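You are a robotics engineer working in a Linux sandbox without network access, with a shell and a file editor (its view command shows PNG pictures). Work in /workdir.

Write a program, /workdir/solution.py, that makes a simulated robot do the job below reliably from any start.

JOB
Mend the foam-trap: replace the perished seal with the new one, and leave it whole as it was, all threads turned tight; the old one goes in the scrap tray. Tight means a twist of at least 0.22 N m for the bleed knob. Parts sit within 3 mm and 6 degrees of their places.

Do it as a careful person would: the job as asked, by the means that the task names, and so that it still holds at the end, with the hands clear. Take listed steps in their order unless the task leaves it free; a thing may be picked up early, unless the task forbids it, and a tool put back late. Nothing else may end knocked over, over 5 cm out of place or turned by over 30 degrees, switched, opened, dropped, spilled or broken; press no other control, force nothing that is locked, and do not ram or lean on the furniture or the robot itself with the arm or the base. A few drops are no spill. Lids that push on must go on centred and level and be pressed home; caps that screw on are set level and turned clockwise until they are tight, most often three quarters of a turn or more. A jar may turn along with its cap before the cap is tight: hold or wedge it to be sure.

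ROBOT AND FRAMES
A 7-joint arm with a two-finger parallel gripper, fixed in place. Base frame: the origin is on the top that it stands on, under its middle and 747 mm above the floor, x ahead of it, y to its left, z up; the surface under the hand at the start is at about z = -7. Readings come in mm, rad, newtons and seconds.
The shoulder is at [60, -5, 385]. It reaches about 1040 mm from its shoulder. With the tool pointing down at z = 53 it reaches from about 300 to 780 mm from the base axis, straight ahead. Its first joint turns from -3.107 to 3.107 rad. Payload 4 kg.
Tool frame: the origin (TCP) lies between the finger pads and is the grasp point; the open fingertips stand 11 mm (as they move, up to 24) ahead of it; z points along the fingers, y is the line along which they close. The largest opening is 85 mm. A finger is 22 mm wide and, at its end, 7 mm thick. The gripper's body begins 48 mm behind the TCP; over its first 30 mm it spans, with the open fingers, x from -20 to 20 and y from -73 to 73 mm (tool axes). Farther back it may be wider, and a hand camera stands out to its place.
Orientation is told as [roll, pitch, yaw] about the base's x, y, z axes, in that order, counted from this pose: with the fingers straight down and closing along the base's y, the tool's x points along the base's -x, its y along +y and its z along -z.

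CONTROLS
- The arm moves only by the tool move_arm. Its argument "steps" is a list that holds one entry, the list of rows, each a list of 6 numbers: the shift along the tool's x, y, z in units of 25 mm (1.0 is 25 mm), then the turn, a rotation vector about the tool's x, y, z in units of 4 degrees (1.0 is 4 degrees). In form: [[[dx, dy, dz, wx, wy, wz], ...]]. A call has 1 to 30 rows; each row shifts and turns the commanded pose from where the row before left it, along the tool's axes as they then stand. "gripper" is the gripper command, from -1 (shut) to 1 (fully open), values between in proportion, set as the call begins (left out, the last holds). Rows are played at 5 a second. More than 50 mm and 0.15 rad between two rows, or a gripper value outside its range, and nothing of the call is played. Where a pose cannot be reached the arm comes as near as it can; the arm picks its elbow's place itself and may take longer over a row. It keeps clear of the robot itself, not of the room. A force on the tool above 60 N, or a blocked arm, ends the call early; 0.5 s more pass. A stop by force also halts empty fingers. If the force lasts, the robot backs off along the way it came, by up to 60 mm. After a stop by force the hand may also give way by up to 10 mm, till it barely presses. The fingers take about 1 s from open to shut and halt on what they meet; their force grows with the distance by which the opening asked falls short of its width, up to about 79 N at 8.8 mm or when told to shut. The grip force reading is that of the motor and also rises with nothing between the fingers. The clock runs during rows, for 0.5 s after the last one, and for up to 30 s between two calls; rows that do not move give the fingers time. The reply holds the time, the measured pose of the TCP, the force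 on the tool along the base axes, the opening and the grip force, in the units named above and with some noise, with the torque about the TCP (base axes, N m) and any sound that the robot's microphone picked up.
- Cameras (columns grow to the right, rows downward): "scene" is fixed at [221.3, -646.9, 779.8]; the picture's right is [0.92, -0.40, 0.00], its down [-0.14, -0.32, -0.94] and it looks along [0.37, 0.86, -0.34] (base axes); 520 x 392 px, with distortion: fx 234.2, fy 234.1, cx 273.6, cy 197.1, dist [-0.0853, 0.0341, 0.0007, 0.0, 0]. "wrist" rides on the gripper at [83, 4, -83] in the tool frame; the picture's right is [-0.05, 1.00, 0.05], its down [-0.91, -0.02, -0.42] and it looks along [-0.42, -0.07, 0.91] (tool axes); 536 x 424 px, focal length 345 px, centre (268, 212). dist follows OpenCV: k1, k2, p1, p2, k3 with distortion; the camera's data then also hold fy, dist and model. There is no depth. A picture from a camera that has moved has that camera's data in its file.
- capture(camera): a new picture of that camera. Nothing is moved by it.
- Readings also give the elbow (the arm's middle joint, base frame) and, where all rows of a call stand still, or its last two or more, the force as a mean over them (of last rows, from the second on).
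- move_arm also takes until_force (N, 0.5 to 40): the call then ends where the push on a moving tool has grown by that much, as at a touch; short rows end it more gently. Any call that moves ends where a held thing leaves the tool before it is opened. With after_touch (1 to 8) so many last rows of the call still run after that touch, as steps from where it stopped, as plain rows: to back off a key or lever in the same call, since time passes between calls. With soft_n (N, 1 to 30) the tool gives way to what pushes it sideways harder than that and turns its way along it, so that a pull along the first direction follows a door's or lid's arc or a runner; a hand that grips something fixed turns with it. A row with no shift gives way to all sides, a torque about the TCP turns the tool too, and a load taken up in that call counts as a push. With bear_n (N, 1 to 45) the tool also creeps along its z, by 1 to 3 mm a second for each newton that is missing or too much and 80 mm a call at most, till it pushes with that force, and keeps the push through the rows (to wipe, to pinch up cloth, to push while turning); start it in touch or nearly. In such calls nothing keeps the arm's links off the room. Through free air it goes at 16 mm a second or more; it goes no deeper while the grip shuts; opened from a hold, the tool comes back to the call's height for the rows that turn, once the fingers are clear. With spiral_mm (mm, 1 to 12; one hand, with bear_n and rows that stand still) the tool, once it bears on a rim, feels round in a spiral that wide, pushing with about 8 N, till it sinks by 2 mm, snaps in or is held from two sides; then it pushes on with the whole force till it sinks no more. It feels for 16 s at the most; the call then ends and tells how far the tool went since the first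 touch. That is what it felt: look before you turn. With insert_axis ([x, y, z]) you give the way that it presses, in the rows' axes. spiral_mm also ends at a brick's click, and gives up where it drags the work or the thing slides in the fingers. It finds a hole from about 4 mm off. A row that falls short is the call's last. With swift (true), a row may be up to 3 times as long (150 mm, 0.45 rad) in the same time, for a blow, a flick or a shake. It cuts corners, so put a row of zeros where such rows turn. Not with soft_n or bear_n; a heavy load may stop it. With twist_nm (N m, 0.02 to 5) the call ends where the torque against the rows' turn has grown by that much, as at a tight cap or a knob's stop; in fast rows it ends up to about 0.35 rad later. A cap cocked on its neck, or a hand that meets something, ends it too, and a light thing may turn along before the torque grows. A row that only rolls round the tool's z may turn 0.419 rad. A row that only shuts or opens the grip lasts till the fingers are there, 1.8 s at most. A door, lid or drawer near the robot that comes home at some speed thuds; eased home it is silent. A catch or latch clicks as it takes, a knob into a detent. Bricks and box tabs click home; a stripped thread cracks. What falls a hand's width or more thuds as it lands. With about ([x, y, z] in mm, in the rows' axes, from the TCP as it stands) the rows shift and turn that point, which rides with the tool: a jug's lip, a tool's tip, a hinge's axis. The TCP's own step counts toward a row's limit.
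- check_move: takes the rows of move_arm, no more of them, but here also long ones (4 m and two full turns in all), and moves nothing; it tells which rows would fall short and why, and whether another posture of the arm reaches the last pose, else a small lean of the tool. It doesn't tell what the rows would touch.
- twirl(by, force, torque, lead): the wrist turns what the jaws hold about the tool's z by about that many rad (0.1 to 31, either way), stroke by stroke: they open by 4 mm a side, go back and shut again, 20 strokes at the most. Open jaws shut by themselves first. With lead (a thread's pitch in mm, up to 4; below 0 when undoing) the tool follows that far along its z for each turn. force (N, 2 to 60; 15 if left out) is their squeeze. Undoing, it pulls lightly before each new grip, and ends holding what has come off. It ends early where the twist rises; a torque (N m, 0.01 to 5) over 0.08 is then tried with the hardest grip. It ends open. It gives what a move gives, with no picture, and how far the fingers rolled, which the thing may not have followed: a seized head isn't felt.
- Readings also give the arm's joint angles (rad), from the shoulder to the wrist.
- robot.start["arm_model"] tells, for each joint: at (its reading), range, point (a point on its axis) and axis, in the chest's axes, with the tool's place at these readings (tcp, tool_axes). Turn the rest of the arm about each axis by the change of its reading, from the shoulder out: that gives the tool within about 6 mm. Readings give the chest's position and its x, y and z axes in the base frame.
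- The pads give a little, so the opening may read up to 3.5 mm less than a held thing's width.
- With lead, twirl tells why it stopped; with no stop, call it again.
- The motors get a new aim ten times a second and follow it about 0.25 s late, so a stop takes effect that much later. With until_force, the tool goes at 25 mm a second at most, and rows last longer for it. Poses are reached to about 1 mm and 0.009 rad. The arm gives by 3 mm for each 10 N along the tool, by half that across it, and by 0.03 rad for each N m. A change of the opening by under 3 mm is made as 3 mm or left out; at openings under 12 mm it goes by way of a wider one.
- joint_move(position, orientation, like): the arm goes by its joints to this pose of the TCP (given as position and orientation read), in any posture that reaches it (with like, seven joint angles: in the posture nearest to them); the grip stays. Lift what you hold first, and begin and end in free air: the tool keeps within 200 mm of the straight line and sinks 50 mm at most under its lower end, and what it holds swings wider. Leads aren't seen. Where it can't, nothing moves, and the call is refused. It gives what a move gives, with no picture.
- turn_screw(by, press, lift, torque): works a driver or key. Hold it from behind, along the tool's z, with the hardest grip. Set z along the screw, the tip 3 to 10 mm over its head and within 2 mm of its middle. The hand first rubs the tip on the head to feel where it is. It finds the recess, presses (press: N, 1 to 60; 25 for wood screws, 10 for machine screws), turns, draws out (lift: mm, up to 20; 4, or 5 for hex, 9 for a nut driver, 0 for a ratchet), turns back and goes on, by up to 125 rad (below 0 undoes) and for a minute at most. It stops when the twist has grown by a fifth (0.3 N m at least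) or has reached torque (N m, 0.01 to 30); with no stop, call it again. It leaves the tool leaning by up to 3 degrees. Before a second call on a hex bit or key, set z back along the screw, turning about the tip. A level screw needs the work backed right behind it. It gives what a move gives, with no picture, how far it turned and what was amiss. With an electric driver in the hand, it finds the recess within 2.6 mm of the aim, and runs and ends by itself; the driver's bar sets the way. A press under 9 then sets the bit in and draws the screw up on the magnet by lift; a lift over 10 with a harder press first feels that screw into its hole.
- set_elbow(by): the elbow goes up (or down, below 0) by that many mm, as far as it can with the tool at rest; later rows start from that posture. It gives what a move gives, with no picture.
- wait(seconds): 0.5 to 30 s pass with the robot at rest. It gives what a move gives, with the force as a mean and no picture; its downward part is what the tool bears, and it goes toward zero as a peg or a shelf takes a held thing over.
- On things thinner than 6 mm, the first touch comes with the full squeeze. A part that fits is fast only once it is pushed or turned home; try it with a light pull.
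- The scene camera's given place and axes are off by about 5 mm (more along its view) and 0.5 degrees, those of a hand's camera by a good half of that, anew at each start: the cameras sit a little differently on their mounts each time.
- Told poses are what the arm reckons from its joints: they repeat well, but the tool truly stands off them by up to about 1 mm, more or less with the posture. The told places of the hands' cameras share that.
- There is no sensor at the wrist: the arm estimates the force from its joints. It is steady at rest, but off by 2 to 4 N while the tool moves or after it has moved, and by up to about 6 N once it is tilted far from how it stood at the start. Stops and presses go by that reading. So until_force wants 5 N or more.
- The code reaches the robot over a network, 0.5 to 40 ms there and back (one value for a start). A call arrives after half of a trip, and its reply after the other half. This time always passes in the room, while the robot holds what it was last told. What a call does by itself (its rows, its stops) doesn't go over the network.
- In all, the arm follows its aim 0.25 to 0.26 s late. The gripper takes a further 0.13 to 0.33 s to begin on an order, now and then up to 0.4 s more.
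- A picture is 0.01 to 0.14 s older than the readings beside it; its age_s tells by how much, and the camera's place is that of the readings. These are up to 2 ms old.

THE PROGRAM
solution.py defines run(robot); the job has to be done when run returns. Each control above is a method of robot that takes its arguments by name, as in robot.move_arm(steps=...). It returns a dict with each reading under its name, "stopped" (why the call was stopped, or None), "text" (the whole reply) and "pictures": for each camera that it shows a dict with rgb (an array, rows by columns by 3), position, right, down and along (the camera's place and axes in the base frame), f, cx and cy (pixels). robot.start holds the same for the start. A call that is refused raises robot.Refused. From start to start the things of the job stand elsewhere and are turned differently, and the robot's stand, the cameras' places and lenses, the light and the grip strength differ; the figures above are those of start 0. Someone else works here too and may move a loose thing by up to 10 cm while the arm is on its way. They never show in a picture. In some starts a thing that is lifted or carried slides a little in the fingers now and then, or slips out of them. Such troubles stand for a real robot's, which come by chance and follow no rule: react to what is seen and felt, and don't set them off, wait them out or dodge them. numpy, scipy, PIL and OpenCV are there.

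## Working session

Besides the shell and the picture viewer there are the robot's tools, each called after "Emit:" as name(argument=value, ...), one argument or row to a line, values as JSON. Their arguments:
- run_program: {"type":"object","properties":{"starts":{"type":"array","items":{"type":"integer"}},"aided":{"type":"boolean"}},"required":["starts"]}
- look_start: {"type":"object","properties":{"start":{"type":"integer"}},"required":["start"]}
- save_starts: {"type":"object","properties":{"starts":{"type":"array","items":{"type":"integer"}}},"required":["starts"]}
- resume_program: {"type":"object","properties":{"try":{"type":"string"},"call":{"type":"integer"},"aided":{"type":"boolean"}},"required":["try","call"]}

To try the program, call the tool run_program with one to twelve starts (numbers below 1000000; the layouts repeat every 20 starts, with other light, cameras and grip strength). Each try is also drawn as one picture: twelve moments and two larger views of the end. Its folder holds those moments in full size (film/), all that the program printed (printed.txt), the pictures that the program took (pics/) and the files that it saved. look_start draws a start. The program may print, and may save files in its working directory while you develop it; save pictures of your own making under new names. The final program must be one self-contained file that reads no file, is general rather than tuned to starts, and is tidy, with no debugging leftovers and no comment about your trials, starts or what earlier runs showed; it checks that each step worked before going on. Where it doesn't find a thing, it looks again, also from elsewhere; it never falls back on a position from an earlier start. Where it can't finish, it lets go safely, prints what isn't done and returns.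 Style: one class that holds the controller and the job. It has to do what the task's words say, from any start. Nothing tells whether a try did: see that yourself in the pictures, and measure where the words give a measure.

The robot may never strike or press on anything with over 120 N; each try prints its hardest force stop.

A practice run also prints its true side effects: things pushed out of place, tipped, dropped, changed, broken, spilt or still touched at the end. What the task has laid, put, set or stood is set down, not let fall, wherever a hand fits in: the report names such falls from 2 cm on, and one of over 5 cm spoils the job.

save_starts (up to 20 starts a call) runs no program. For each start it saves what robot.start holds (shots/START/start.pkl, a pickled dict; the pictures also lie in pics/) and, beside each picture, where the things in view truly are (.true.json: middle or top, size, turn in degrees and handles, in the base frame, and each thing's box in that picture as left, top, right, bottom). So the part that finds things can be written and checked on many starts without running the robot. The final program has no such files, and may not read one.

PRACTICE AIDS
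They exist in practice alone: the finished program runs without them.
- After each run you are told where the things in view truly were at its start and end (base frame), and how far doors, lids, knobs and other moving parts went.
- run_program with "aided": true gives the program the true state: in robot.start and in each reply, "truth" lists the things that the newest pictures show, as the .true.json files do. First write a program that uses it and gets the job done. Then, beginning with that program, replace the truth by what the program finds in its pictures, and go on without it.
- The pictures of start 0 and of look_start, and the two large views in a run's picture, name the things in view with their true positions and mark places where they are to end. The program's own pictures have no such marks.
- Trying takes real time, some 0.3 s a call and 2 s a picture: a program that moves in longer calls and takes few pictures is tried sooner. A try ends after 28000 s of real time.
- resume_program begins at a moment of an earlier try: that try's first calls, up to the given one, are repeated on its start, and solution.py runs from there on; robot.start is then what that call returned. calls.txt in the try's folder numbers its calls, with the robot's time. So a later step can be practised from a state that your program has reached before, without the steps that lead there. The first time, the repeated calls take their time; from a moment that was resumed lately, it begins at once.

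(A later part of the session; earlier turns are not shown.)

View /workdir/dev/m_wrist0.png

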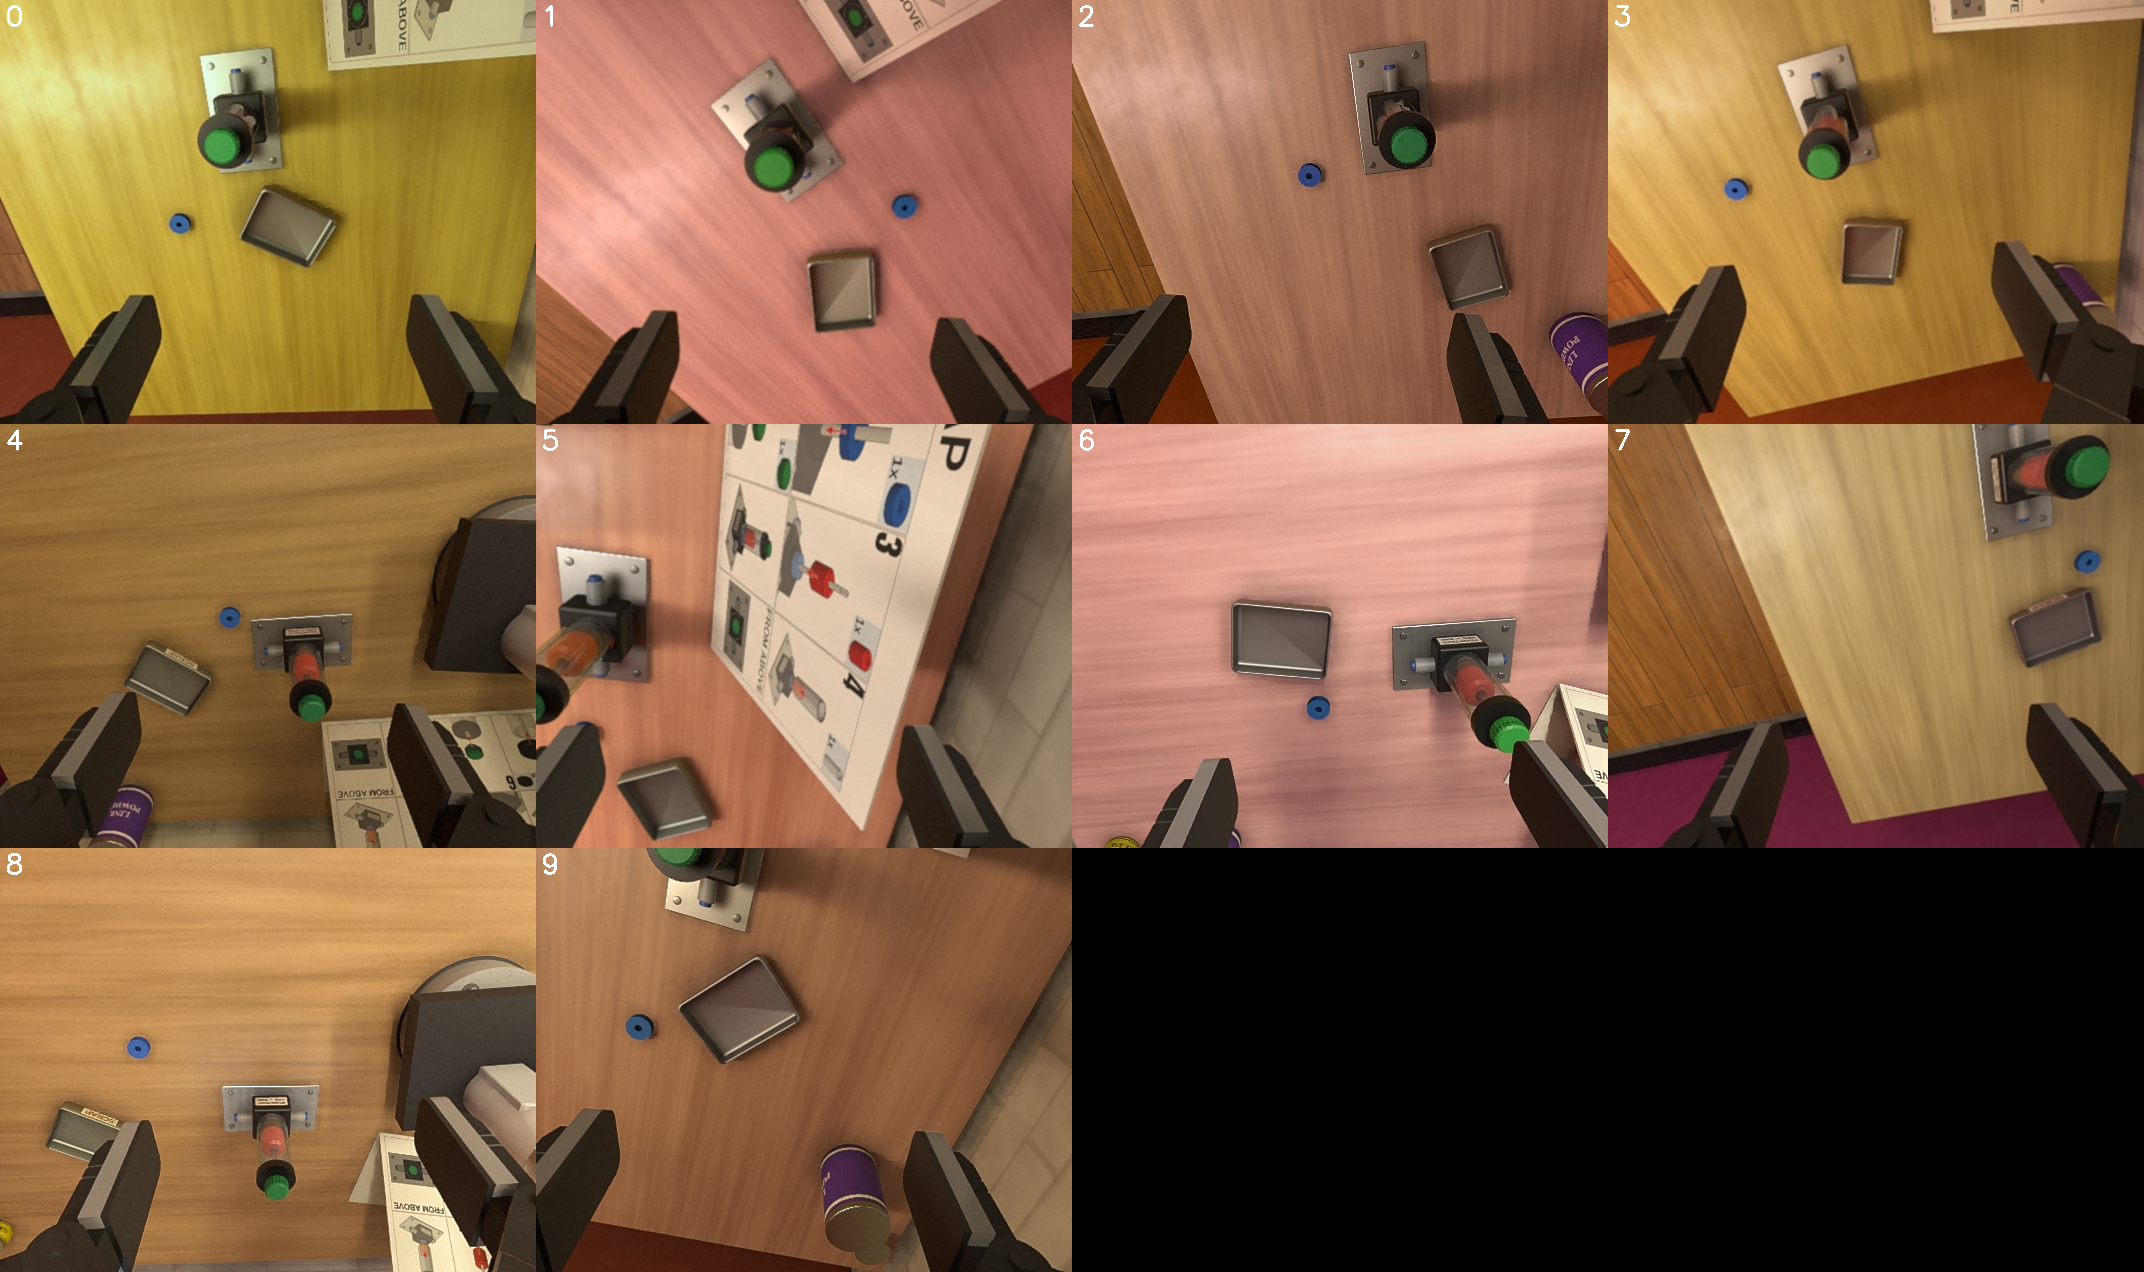

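View /workdir/dev/m_wrist1.png

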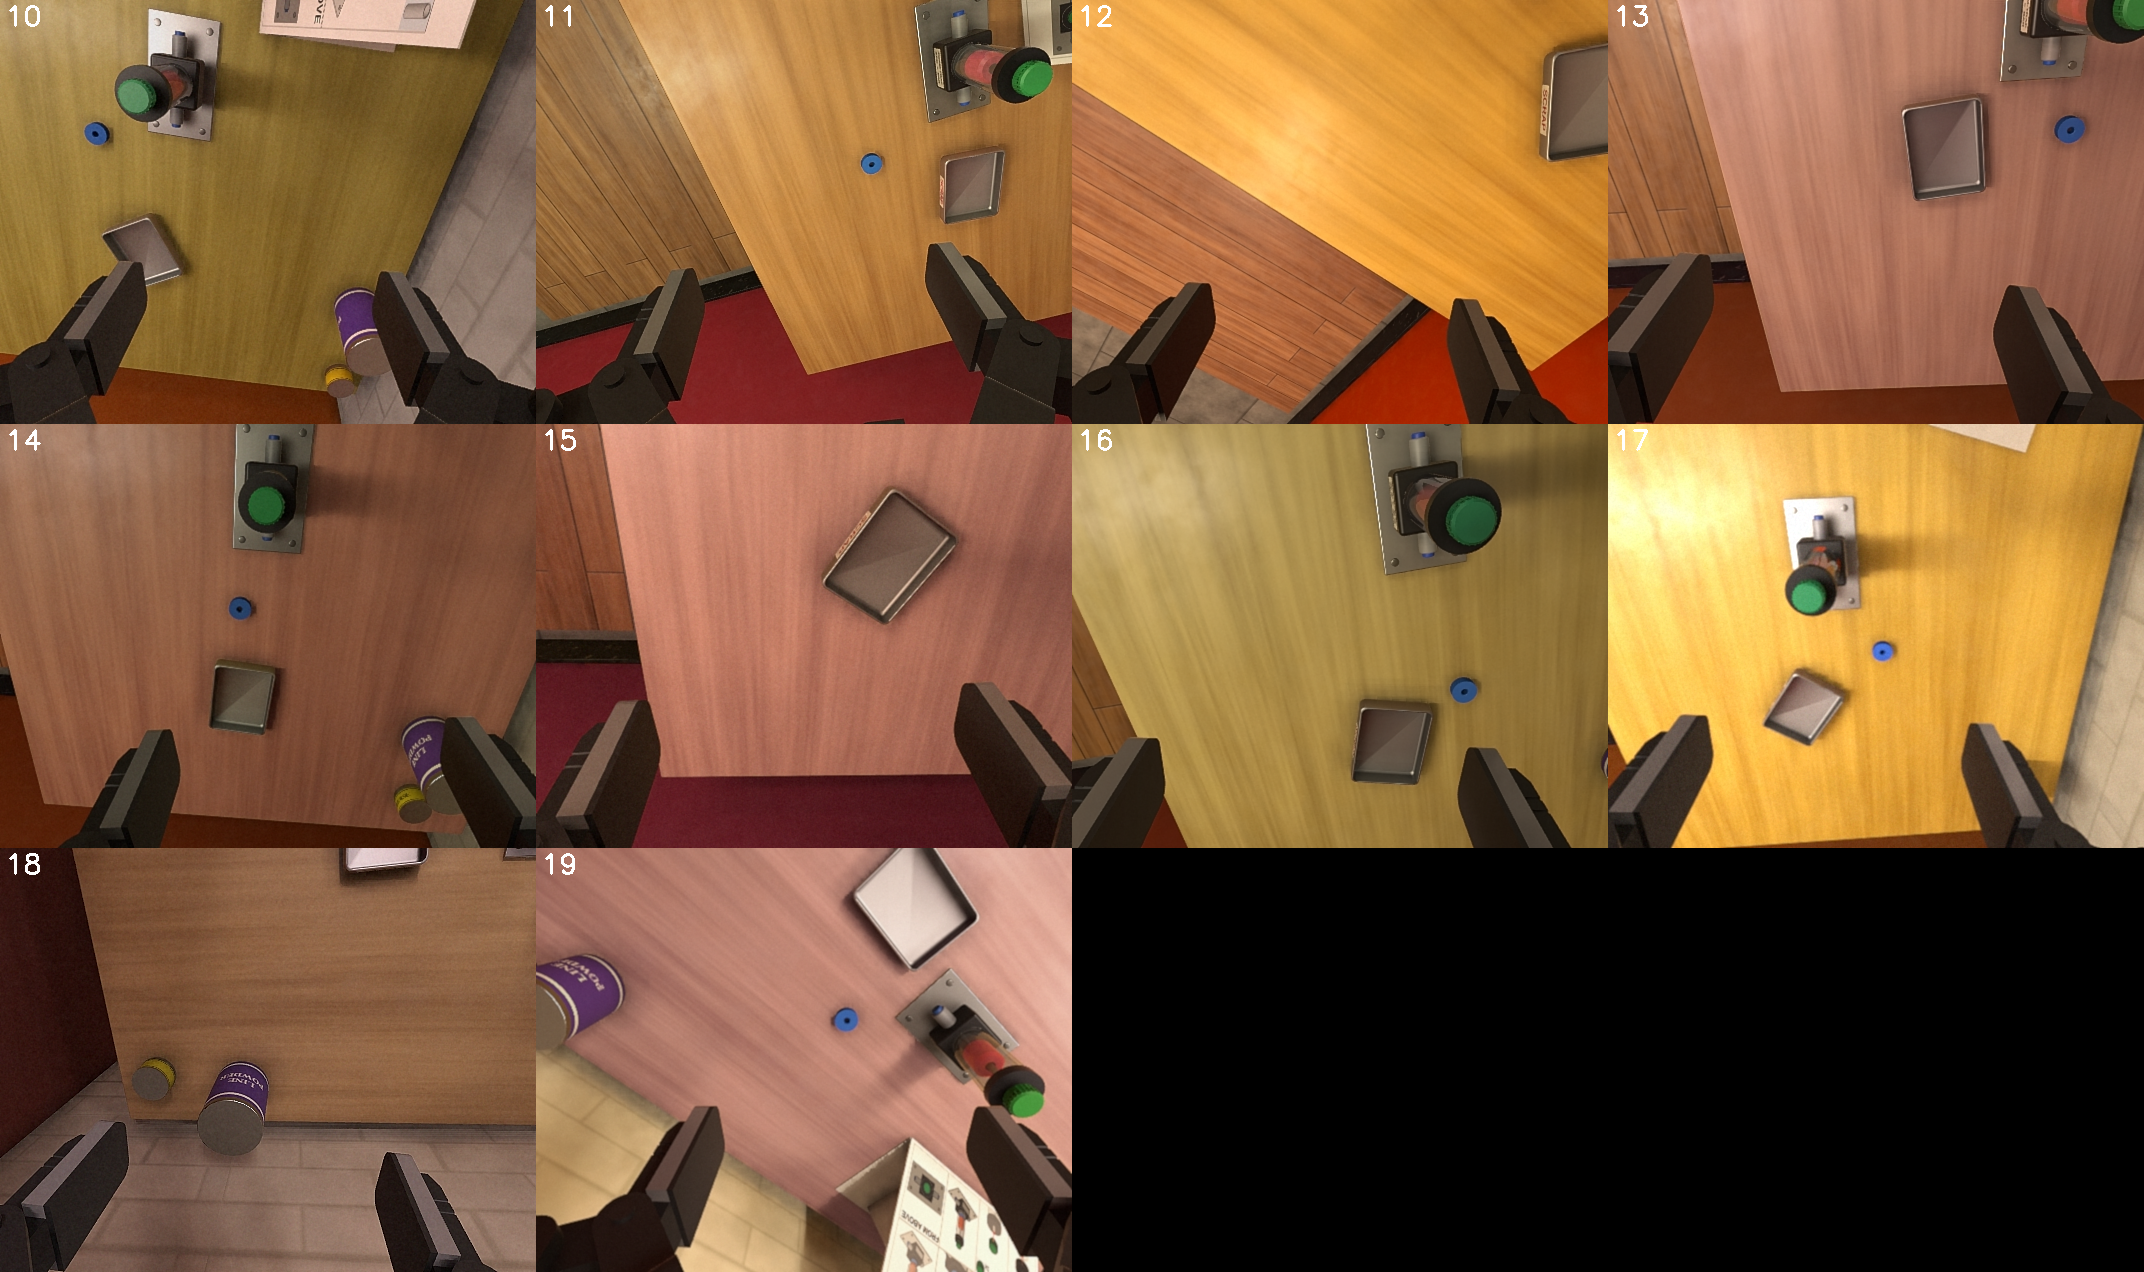

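View /workdir/dev/m_scene0.png

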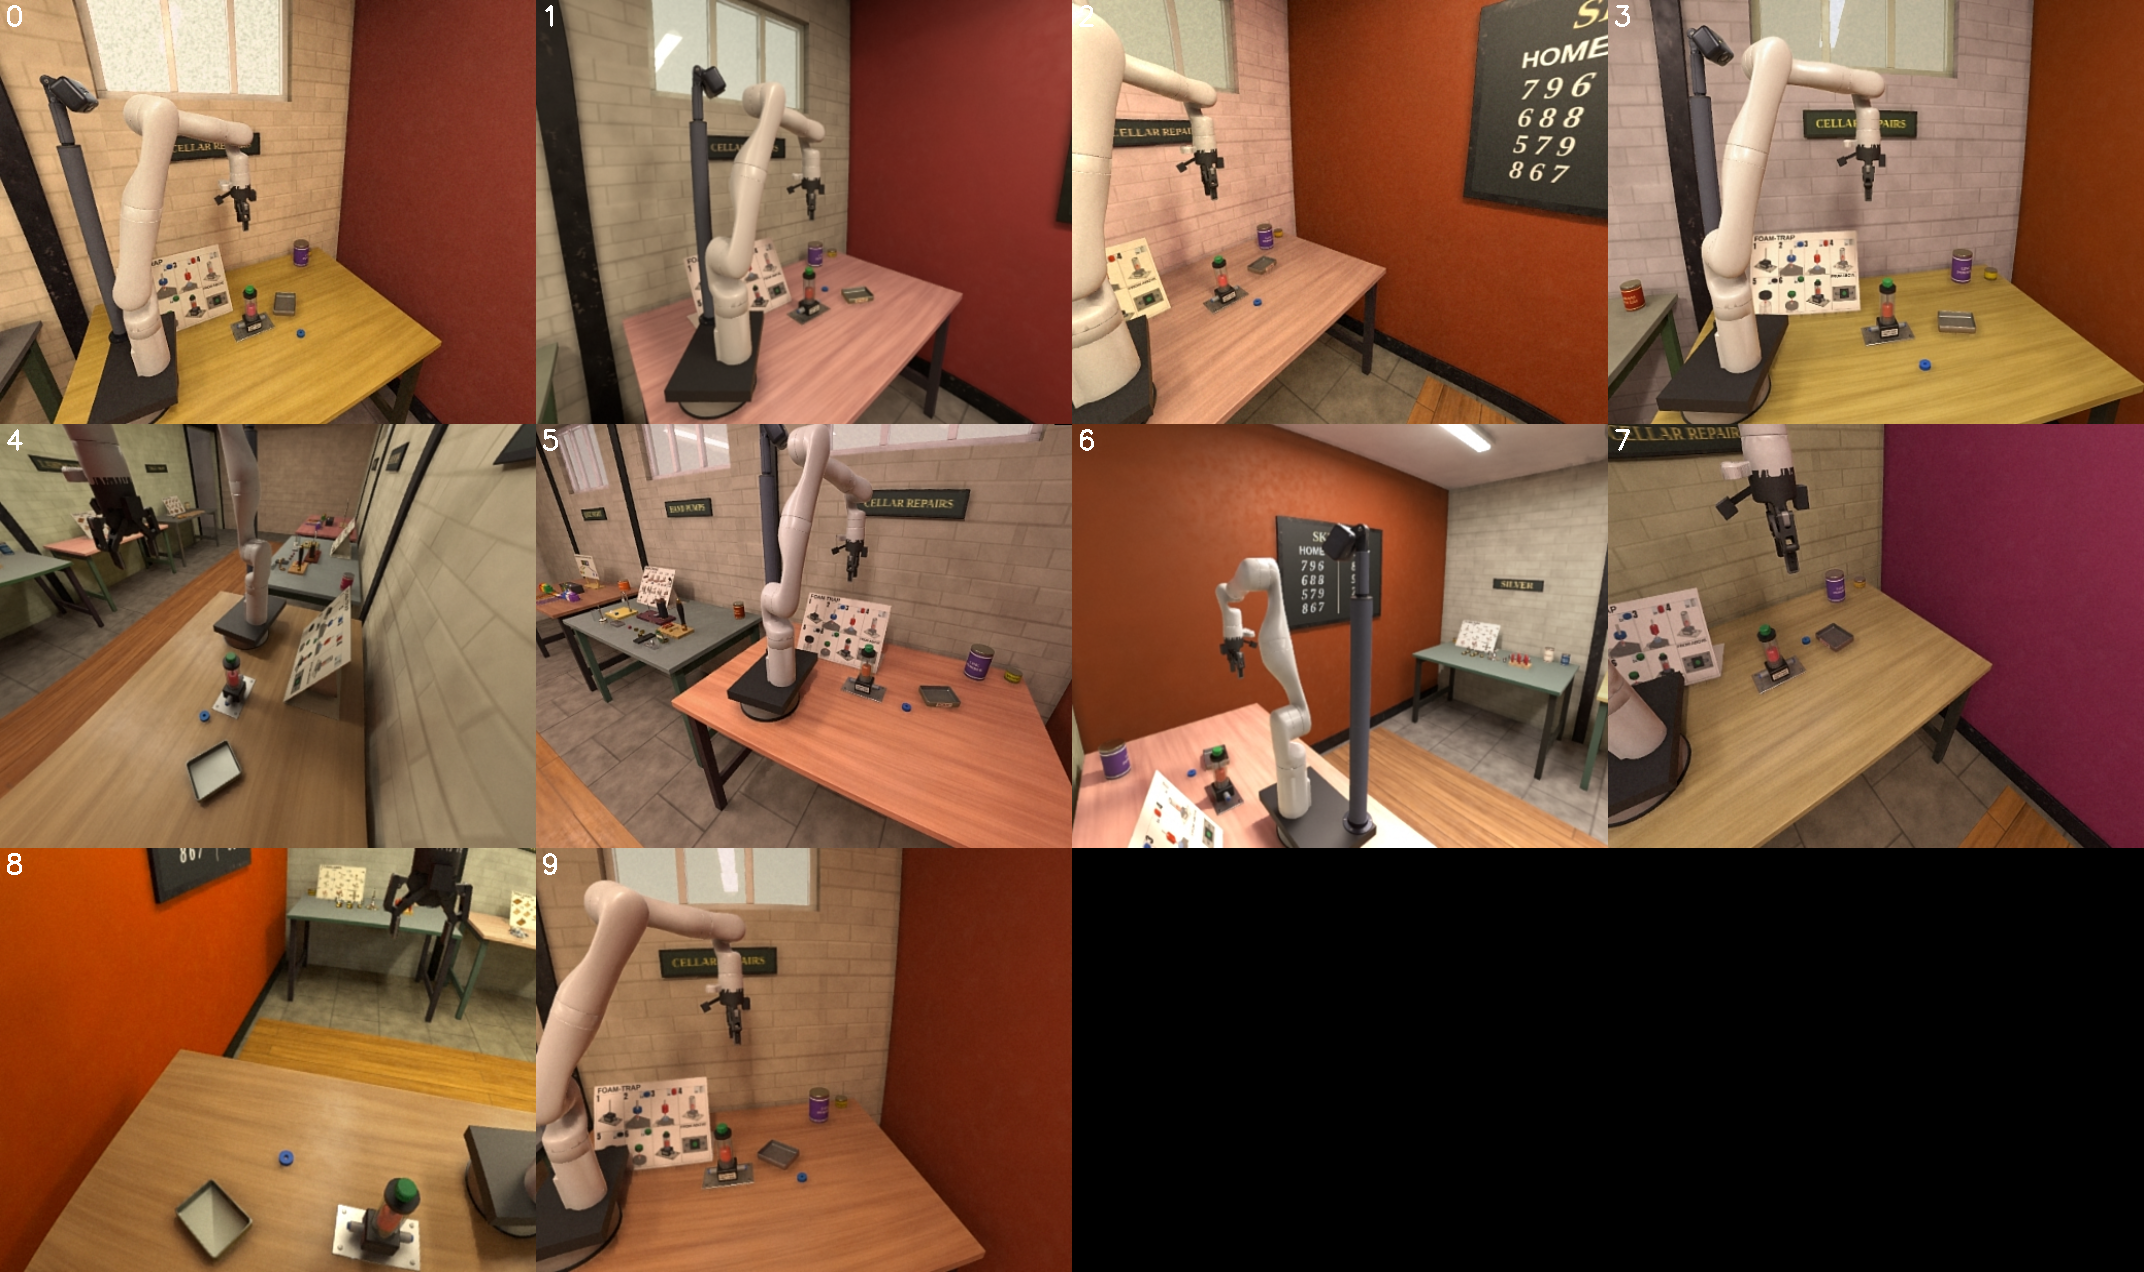

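View /workdir/dev/m_scene1.png

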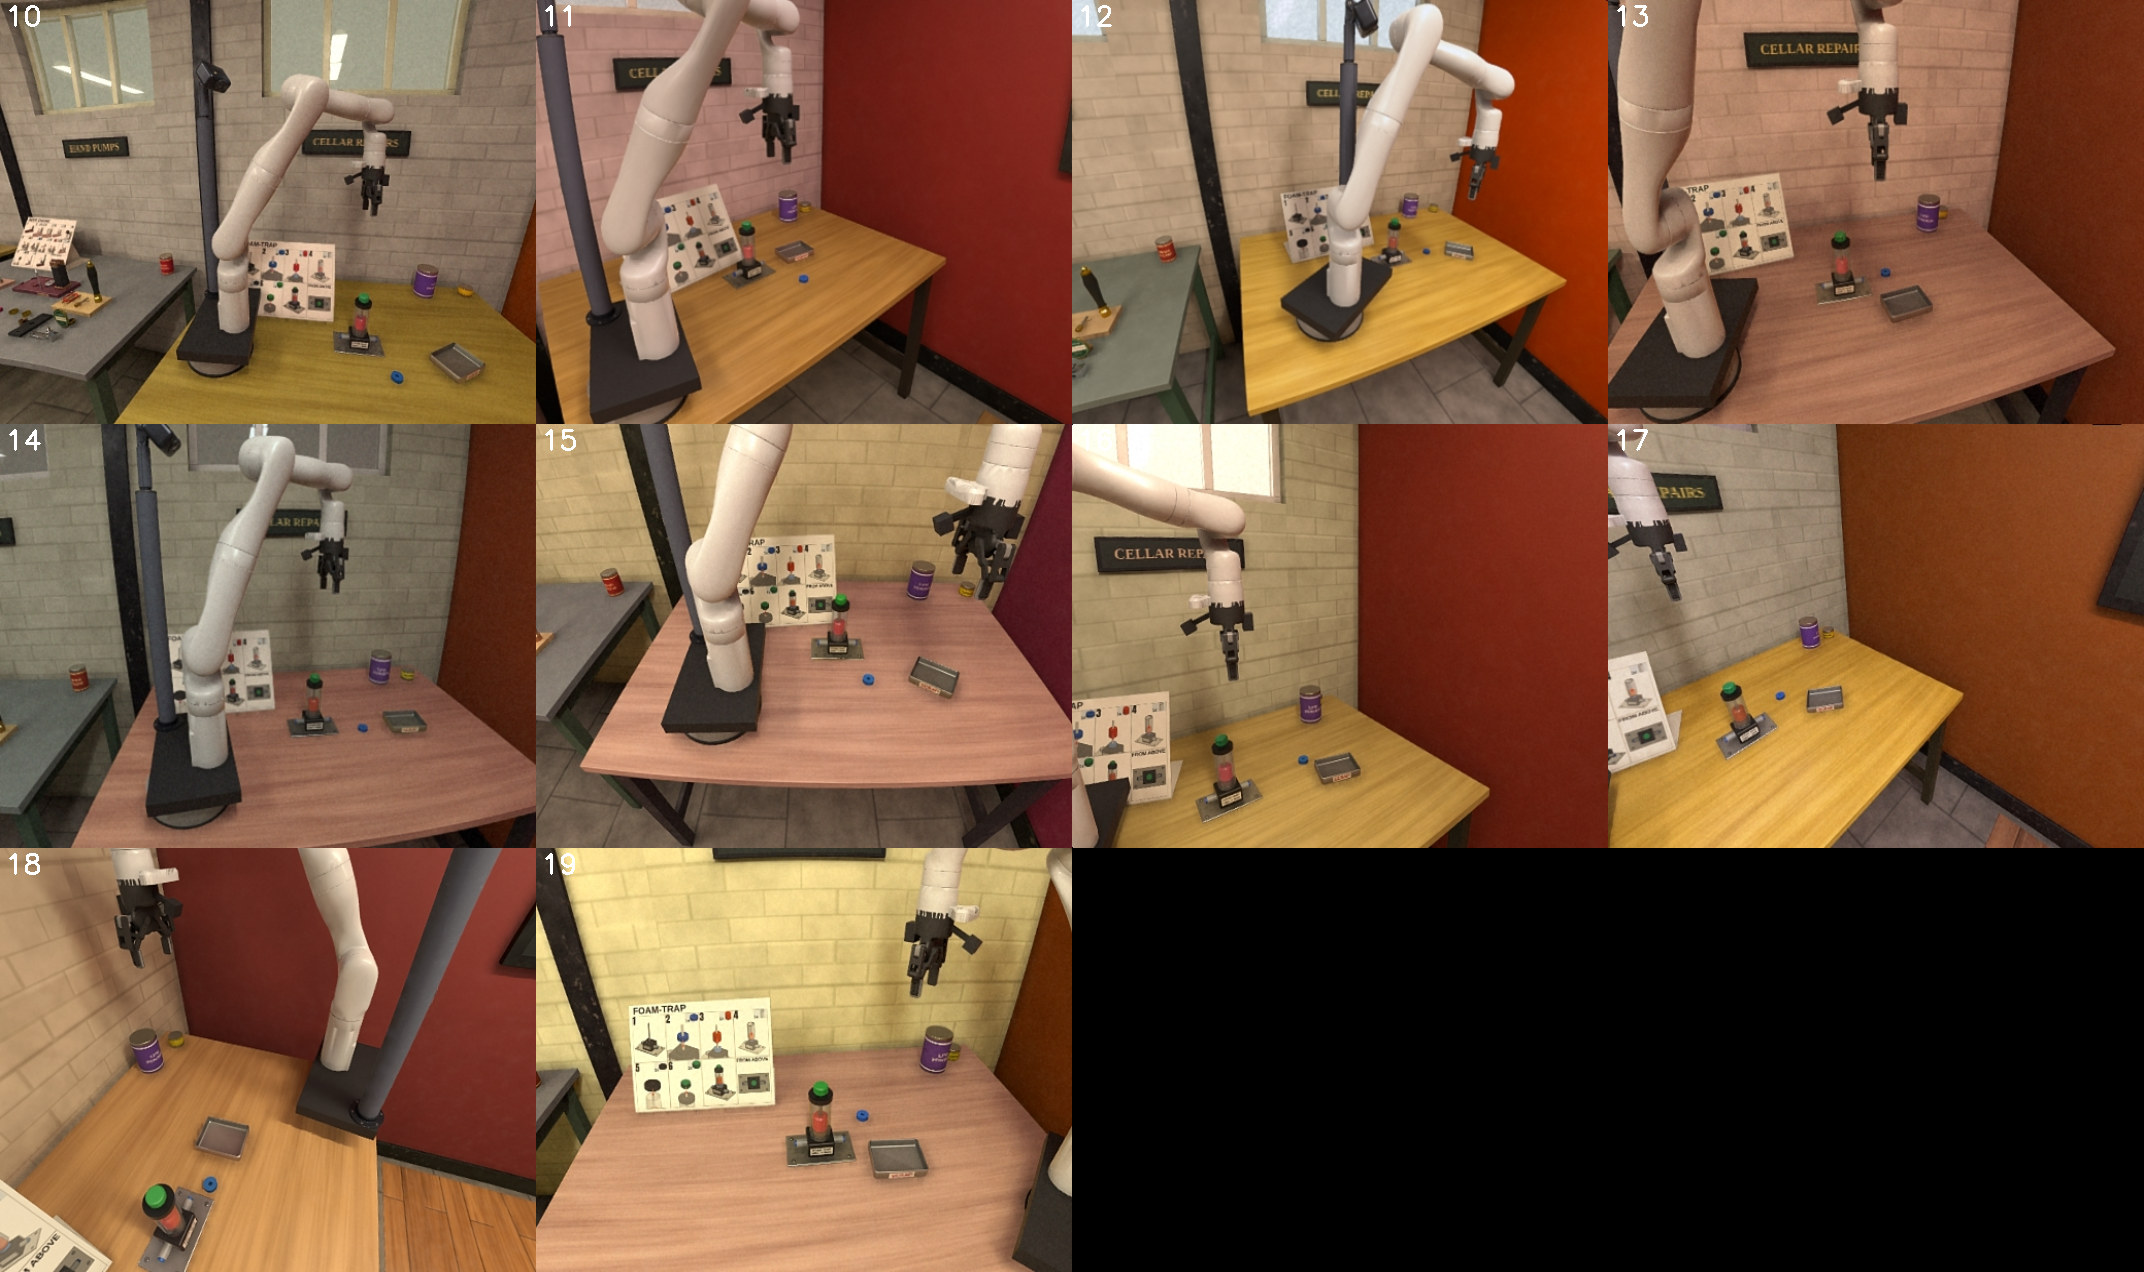

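```bash
cd /workdir; cat > dev/cam.py <<'E'
import pickle, numpy as np
from scipy.spatial.transform import Rotation as Rot
R0=np.diag([-1.,1,-1])
for s in range(20):
    d=pickle.load(open(f'shots/{s}/start.pkl','rb'))
    p=d['pictures']['wrist']
    R=Rot.from_euler('xyz',d['orientation']).as_matrix()@R0
    print(s,(R.T@(p['position']-d['position'])).round(1),(R.T@p['right']).round(2),(R.T@p['along']).round(2),p['f'],p['cx'],p['cy'],list(p.keys()), d['pictures']['scene']['dist'],d['pictures']['scene']['model'],d['pictures']['scene']['rgb'].shape)
import cv2
d=pickle.load(open(f'shots/19/start.pkl','rb'))
p=d['pictures']['scene']
for u,v in [(636-536,1112-848),(775-536,1105-848)]:
    u*=520/536; v*=392/424
    K=np.array([[p['f'],0,p['cx']],[0,p['fy'],p['cy']],[0,0,1]])
    x,y=cv2.undistortPoints(np.array([[[u,v]]],float),K,p['dist'])[0,0]
    r=p['right']*x+p['down']*y+p['along']
    print(p['position']+r*(-2-p['position'][2])/r[2])
E
python dev/cam.py
```

```text
0 [ 83.7   3.8 -82.2] [-0.05  1.    0.05] [-0.41 -0.07  0.91] 345.0 268.0 212.0 ['position', 'right', 'down', 'along', 'f', 'cx', 'cy', 'age_s', 'rgb'] [-0.0853  0.0341  0.0007  0.      0.    ] radial (392, 520, 3)
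1 [ 79.5  -4.8 -83.9] [ 0.06  1.   -0.03] [-0.35  0.05  0.94] 355.9 268.0 212.0 ['position', 'right', 'down', 'along', 'f', 'cx', 'cy', 'age_s', 'rgb'] [-0.155   0.0602 -0.0004 -0.001   0.    ] radial (392, 520, 3)
2 [ 79.7   6.  -80.4] [0.05 1.   0.05] [-0.41 -0.02  0.91] 372.6 268.0 212.0 ['position', 'right', 'down', 'along', 'f', 'cx', 'cy', 'age_s', 'rgb'] [-1.552e-01  4.750e-02  2.000e-04  1.000e-04  0.000e+00] radial (392, 520, 3)
3 [ 82.   -1.6 -82.2] [-0.06  1.   -0.06] [-0.5   0.02  0.86] 362.1 268.0 212.0 ['position', 'right', 'down', 'along', 'f', 'cx', 'cy', 'age_s', 'rgb'] [-0.1556  0.0542  0.0005 -0.0007  0.    ] radial (392, 520, 3)
4 [ 78.9   1.2 -81. ] [0.04 1.   0.01] [-0.44  0.    0.9 ] 361.3 268.0 212.0 ['position', 'right', 'down', 'along', 'f', 'cx', 'cy', 'age_s', 'rgb'] [-0.0951  0.0392 -0.0004 -0.0004  0.    ] radial (392, 520, 3)
5 [ 80.6   5.9 -81.7] [ 0.04  1.   -0.05] [-0.43  0.07  0.9 ] 403.9 268.0 212.0 ['position', 'right', 'down', 'along', 'f', 'cx', 'cy', 'age_s', 'rgb'] [-0.0807  0.0167 -0.0006 -0.001   0.    ] radial (392, 520, 3)
6 [ 81.   -3.8 -85.3] [-0.06  1.   -0.01] [-0.37 -0.01  0.93] 373.1 268.0 212.0 ['position', 'right', 'down', 'along', 'f', 'cx', 'cy', 'age_s', 'rgb'] [-0.1144  0.0339  0.0002 -0.0005  0.    ] radial (392, 520, 3)
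7 [ 79.9  -1.1 -84.7] [-0.1   1.    0.01] [-0.4  -0.04  0.91] 333.6 268.0 212.0 ['position', 'right', 'down', 'along', 'f', 'cx', 'cy', 'age_s', 'rgb'] [-1.102e-01  2.830e-02  1.000e-04 -2.400e-03  0.000e+00] radial (392, 520, 3)
8 [ 77.5  -4.5 -84. ] [-0.07  1.   -0.04] [-0.48  0.01  0.88] 368.0 268.0 212.0 ['position', 'right', 'down', 'along', 'f', 'cx', 'cy', 'age_s', 'rgb'] [-1.346e-01  9.500e-03 -1.000e-04 -1.000e-04  0.000e+00] radial (392, 520, 3)
9 [ 77.5   2.1 -80.8] [ 0.1   1.   -0.02] [-0.45  0.06  0.89] 404.6 268.0 212.0 ['position', 'right', 'down', 'along', 'f', 'cx', 'cy', 'age_s', 'rgb'] [-0.132   0.0288  0.0002 -0.0012  0.    ] radial (392, 520, 3)
10 [ 76.7   3.2 -82.8] [0.03 1.   0.01] [-0.44  0.01  0.9 ] 332.2 268.0 212.0 ['position', 'right', 'down', 'along', 'f', 'cx', 'cy', 'age_s', 'rgb'] [-0.1193  0.0385 -0.0004  0.0004  0.    ] radial (392, 520, 3)
11 [ 80.9  -0.2 -82.5] [-0.09  0.99 -0.05] [-0.5   0.    0.86] 337.9 268.0 212.0 ['position', 'right', 'down', 'along', 'f', 'cx', 'cy', 'age_s', 'rgb'] [-0.1519  0.0301  0.0005 -0.0005  0.    ] radial (392, 520, 3)
12 [ 79.    6.3 -85. ] [0.03 1.   0.06] [-0.42 -0.05  0.91] 346.1 268.0 212.0 ['position', 'right', 'down', 'along', 'f', 'cx', 'cy', 'age_s', 'rgb'] [-0.1129  0.0182 -0.0007 -0.0005  0.    ] radial (392, 520, 3)
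13 [ 75.   -2.6 -81. ] [0.11 0.99 0.01] [-0.47  0.04  0.88] 399.7 268.0 212.0 ['position', 'right', 'down', 'along', 'f', 'cx', 'cy', 'age_s', 'rgb'] [-0.1188  0.027   0.0011  0.0003  0.    ] radial (392, 520, 3)
14 [ 82.1  -1.9 -80.6] [-0.08  1.    0.03] [-0.43 -0.06  0.9 ] 381.7 268.0 212.0 ['position', 'right', 'down', 'along', 'f', 'cx', 'cy', 'age_s', 'rgb'] [-0.1023  0.0091 -0.0005  0.0004  0.    ] radial (392, 520, 3)
15 [ 78.5  -3.2 -80.6] [-0.02  1.   -0.05] [-0.5   0.04  0.87] 414.9 268.0 212.0 ['position', 'right', 'down', 'along', 'f', 'cx', 'cy', 'age_s', 'rgb'] [-0.1133  0.0156 -0.0012  0.0004  0.    ] radial (392, 520, 3)
16 [ 84.2   1.5 -81.4] [ 0.05  1.   -0.03] [-0.41  0.05  0.91] 415.1 268.0 212.0 ['position', 'right', 'down', 'along', 'f', 'cx', 'cy', 'age_s', 'rgb'] [-0.0826  0.0058  0.0004 -0.0011  0.    ] radial (392, 520, 3)
17 [ 83.6   5.8 -79.8] [ 0.07  1.   -0.04] [-0.42  0.07  0.9 ] 351.8 268.0 212.0 ['position', 'right', 'down', 'along', 'f', 'cx', 'cy', 'age_s', 'rgb'] [-0.0966  0.0254 -0.0001 -0.0003  0.    ] radial (392, 520, 3)
18 [ 79.2   5.8 -79.9] [0.08 0.99 0.06] [-0.4  -0.03  0.91] 340.3 268.0 212.0 ['position', 'right', 'down', 'along', 'f', 'cx', 'cy', 'age_s', 'rgb'] [-0.0942  0.0248  0.0008 -0.0005  0.    ] radial (392, 520, 3)
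19 [ 78.6  -5.1 -84.5] [-0.03  1.    0.05] [-0.46 -0.06  0.89] 329.0 268.0 212.0 ['position', 'right', 'down', 'along', 'f', 'cx', 'cy', 'age_s', 'rgb'] [-1.438e-01  3.420e-02 -1.000e-04  7.000e-04  0.000e+00] radial (392, 520, 3)
[1072.23809866  440.86585313   -2.        ]
[779.76741509 146.54919599  -2.        ]
```

```bash
cd /workdir; cat > dev/base.py <<'E'
import numpy as np, cv2, pickle, time
from scipy.spatial.transform import Rotation as Rot
R0=np.diag([-1.,1,-1])
def down(yaw,pitch=0.):
    return Rot.from_euler('xyz',[0,pitch,yaw]).as_matrix()@R0
class B:
    def __init__(s,robot):
        s.robot=robot; s.note(robot.start); s.log=[]
        s.truth={}
        s.tr(robot.start)
    def tr(s,r):
        for t in r.get('truth',[]) if isinstance(r.get('truth',[]),list) else r['truth'].get('things',[]):
            s.truth[t['name']]=t
    def note(s,r):
        s.r=r
        if 'position' in r:
            s.p=np.array(r['position'],float); s.R=Rot.from_euler('xyz',r['orientation']).as_matrix()@R0
            s.f=np.array(r['wrist_force']); s.w=r['gripper_width']
        return r
    def show(s,tag=''):
        r=s.r
        print(tag,'|',r['text'].replace('\n','; ').split('; elbow')[0], '|', r['text'].split('chest axes')[-1].split('\n',1)[1:] , r['stopped'])
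    def rows(s,p,R,step=40,ang=0.14,p0=None,Ra=None):
        p0=s.p if p0 is None else p0; Ra=s.R if Ra is None else Ra
        rv=Rot.from_matrix(Ra.T@R).as_rotvec(); d=np.array(p,float)-p0
        n=max(1,int(np.ceil(np.linalg.norm(d)/step)),int(np.ceil(np.linalg.norm(rv)/ang)))
        out=[]
        for i in range(n):
            Ri=Ra@Rot.from_rotvec(rv*i/n).as_matrix()
            out.append(list(Ri.T@d/n/25)+list(np.degrees(rv/n)/4))
        return out
    def go(s,p,R=None,step=40,still=0,**k):
        R=s.R if R is None else R
        rows=s.rows(p,R,step)+[[0]*6]*still
        for i in range(0,len(rows),30):
            r=s.note(s.robot.move_arm(steps=[[[float(x) for x in q] for q in rows[i:i+30]]],**k))
            if r['stopped']: break
        return r
    def grip(s,w,n=1):
        return s.note(s.robot.move_arm(steps=[[[0]*6]*n],gripper=float(np.clip(w/85*2-1,-1,1))))
    def cap(s,cam='wrist'):
        r=s.robot.capture(camera=cam); s.note(r); s.tr(r)
        s.log.append(r)
        return r['pictures'][cam]
    def save(s):
        pickle.dump(s.log,open('log.pkl','wb'))
E
cat dev/base.py > solution.py; cat >> solution.py <<'E'
def run(robot):
    b=B(robot)
    print(robot.start['truth'])
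    print([x for x in dir(robot) if not x.startswith('_')])
    yaw=np.radians(-44)
    b.go([700,400,400],down(yaw)); b.show('a'); print(b.r.keys(), b.r['pictures'].keys())
    b.go([790,420,330],down(yaw,-0.5)); b.show('b'); b.cap(); print(b.r.keys(), b.r['text'])
    b.go([900,450,300],down(yaw,-0.5)); b.show('b'); b.cap()
    b.go([880,470,200],down(yaw,-0.5)); b.show('b'); b.cap()
    b.go([880,470,300],down(yaw,-0.5))
    b.go([770,320,300],down(yaw,-0.5)); b.show('b'); b.cap()
    b.go([750,340,200],down(yaw,-0.5)); b.show('b'); b.cap()
    b.go([750,340,350],down(yaw,0))
    c=np.array(b.truth['bleed knob']['centre'])
    u=np.array([np.cos(yaw),np.sin(yaw),0])
    b.go(c+[0,0,150],down(yaw)); b.show('c')
    b.go(c+[0,0,40],down(yaw)); b.show('c'); b.cap()
    for i in range(4):
        b.note(robot.move_arm(steps=[[[0]*6]])); b.show('zero')
    b.go(c-u*70+[0,0,40],down(yaw,-0.8)); b.cap()
    b.go(c-u*50+[0,0,-20],down(yaw,-1.0)); b.cap(); b.cap('scene')
    b.go(c-u*50+[0,0,-50],down(yaw,-0.7)); b.cap()
    b.go(c-u*100+[0,0,100],down(yaw,0))
    b.save()
E
```

```text
(no output)
```

Emit:
run_program(
  starts=[19],
  aided=true,
)

```text
start 19: the program ran to its end; ended at 18 s after 28 calls; force stops 0; side effects: none; picture: runs/002_start19/film.png
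truly, at the start (base frame, mm): seal middle [562.0, 9.0, 4.0], turned 43.0 degrees; float middle [584.0, 176.0, 89.0], turned -134.0 degrees; sight tube middle [584.0, 176.0, 103.0], turned -134.0 degrees; top plate middle [584.0, 176.0, 161.0], turned -134.0 degrees; bleed knob middle [584.0, 176.0, 181.0], turned -134.0 degrees; perished seal middle [584.0, 176.0, 62.0], turned -134.0 degrees; scrap tray top [410.0, 89.0, 2.0], turned -139.0 degrees; scrap tray middle [410.0, 89.0, 11.0], turned -139.0 degrees
truly, at the end (base frame, mm): seal middle [562.0, 9.0, 4.0], turned 43.0 degrees; float middle [584.0, 176.0, 89.0], turned -134.0 degrees; sight tube middle [584.0, 176.0, 103.0], turned -134.0 degrees; top plate middle [584.0, 176.0, 161.0], turned -134.0 degrees; bleed knob middle [584.0, 176.0, 181.0], turned -134.0 degrees; perished seal middle [584.0, 176.0, 62.0], turned -134.0 degrees; scrap tray top [410.0, 89.0, 2.0], turned -139.0 degrees; scrap tray middle [410.0, 89.0, 11.0], turned -139.0 degrees
.044, 1.829, 1.812] | [] None
b | t: 4.6; position: [601.0, 222.0, 394.7]; orientation: [0.007, -0.01, -0.449]; wrist_force: [-0.7, -1.1, -0.3]; moment: [0.3, -0.19, 0.04]; gripper_width: 85.1; finger_force: 0.1; joint angles: [3.06, -1.028, 1.597, 0.932, 1.115, 1.855, 1.784] | [] None
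b | t: 6.1; position: [603.1, 222.1, 393.8]; orientation: [0.008, -0.011, -0.458]; wrist_force: [-1.0, 0.4, 0.4]; moment: [0.06, -0.13, -0.05]; gripper_width: 85.1; finger_force: 0.0; joint angles: [3.063, -1.03, 1.602, 0.923, 1.117, 1.855, 1.78] | [] None
b | t: 6.9; position: [605.1, 222.6, 392.0]; orientation: [0.012, -0.012, -0.463]; wrist_force: [-0.6, -0.5, 0.0]; moment: [0.23, -0.1, -0.04]; gripper_width: 85.1; finger_force: 0.2; joint angles: [3.06, -1.031, 1.602, 0.929, 1.119, 1.845, 1.775] | [] None
c | t: 8.9; position: [584.5, 175.7, 330.7]; orientation: [0.001, -0.005, -0.773]; wrist_force: [0.2, 1.9, -0.6]; moment: [-0.18, -0.03, -0.08]; gripper_width: 85.1; finger_force: 0.0; joint angles: [2.873, -1.072, 1.597, 1.236, 1.093, 1.705, 1.375] | [] None
c | t: 10.2; position: [584.0, 176.5, 220.9]; orientation: [0.002, 0.005, -0.763]; wrist_force: [-1.3, -0.8, 0.4]; moment: [0.23, -0.22, -0.02]; gripper_width: 85.1; finger_force: 0.1; joint angles: [2.845, -1.216, 1.677, 1.403, 1.197, 1.529, 1.3] | [] None
zero | t: 10.9; position: [583.9, 176.6, 221.1]; orientation: [0.002, 0.005, -0.763]; wrist_force: [-1.3, -0.8, 0.3]; mean force: [-1.33, -0.77, 0.43]; moment: [0.21, -0.22, -0.02]; gripper_width: 85.1; finger_force: 0.1; joint angles: [2.843, -1.215, 1.677, 1.403, 1.197, 1.527, 1.299] | [] None
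zero | t: 11.7; position: [583.9, 176.6, 221.0]; orientation: [0.002, 0.005, -0.763]; wrist_force: [-1.2, -0.7, 0.5]; mean force: [-1.34, -0.76, 0.45]; moment: [0.2, -0.22, -0.02]; gripper_width: 85.1; finger_force: 0.1; joint angles: [2.843, -1.215, 1.677, 1.403, 1.197, 1.529, 1.3] | [] None
zero | t: 12.4; position: [584.0, 176.6, 221.0]; orientation: [0.002, 0.005, -0.763]; wrist_force: [-1.3, -0.9, 0.5]; mean force: [-1.32, -0.77, 0.44]; moment: [0.23, -0.23, -0.02]; gripper_width: 85.1; finger_force: 0.0; joint angles: [2.843, -1.215, 1.677, 1.403, 1.197, 1.529, 1.3] | [] None
zero | t: 13.1; position: [583.9, 176.6, 221.0]; orientation: [0.002, 0.005, -0.763]; wrist_force: [-1.3, -0.7, 0.4]; mean force: [-1.33, -0.77, 0.44]; moment: [0.2, -0.23, -0.03]; gripper_width: 85.1; finger_force: 0.0; joint angles: [2.843, -1.215, 1.677, 1.403, 1.197, 1.529, 1.3] | [] None
```

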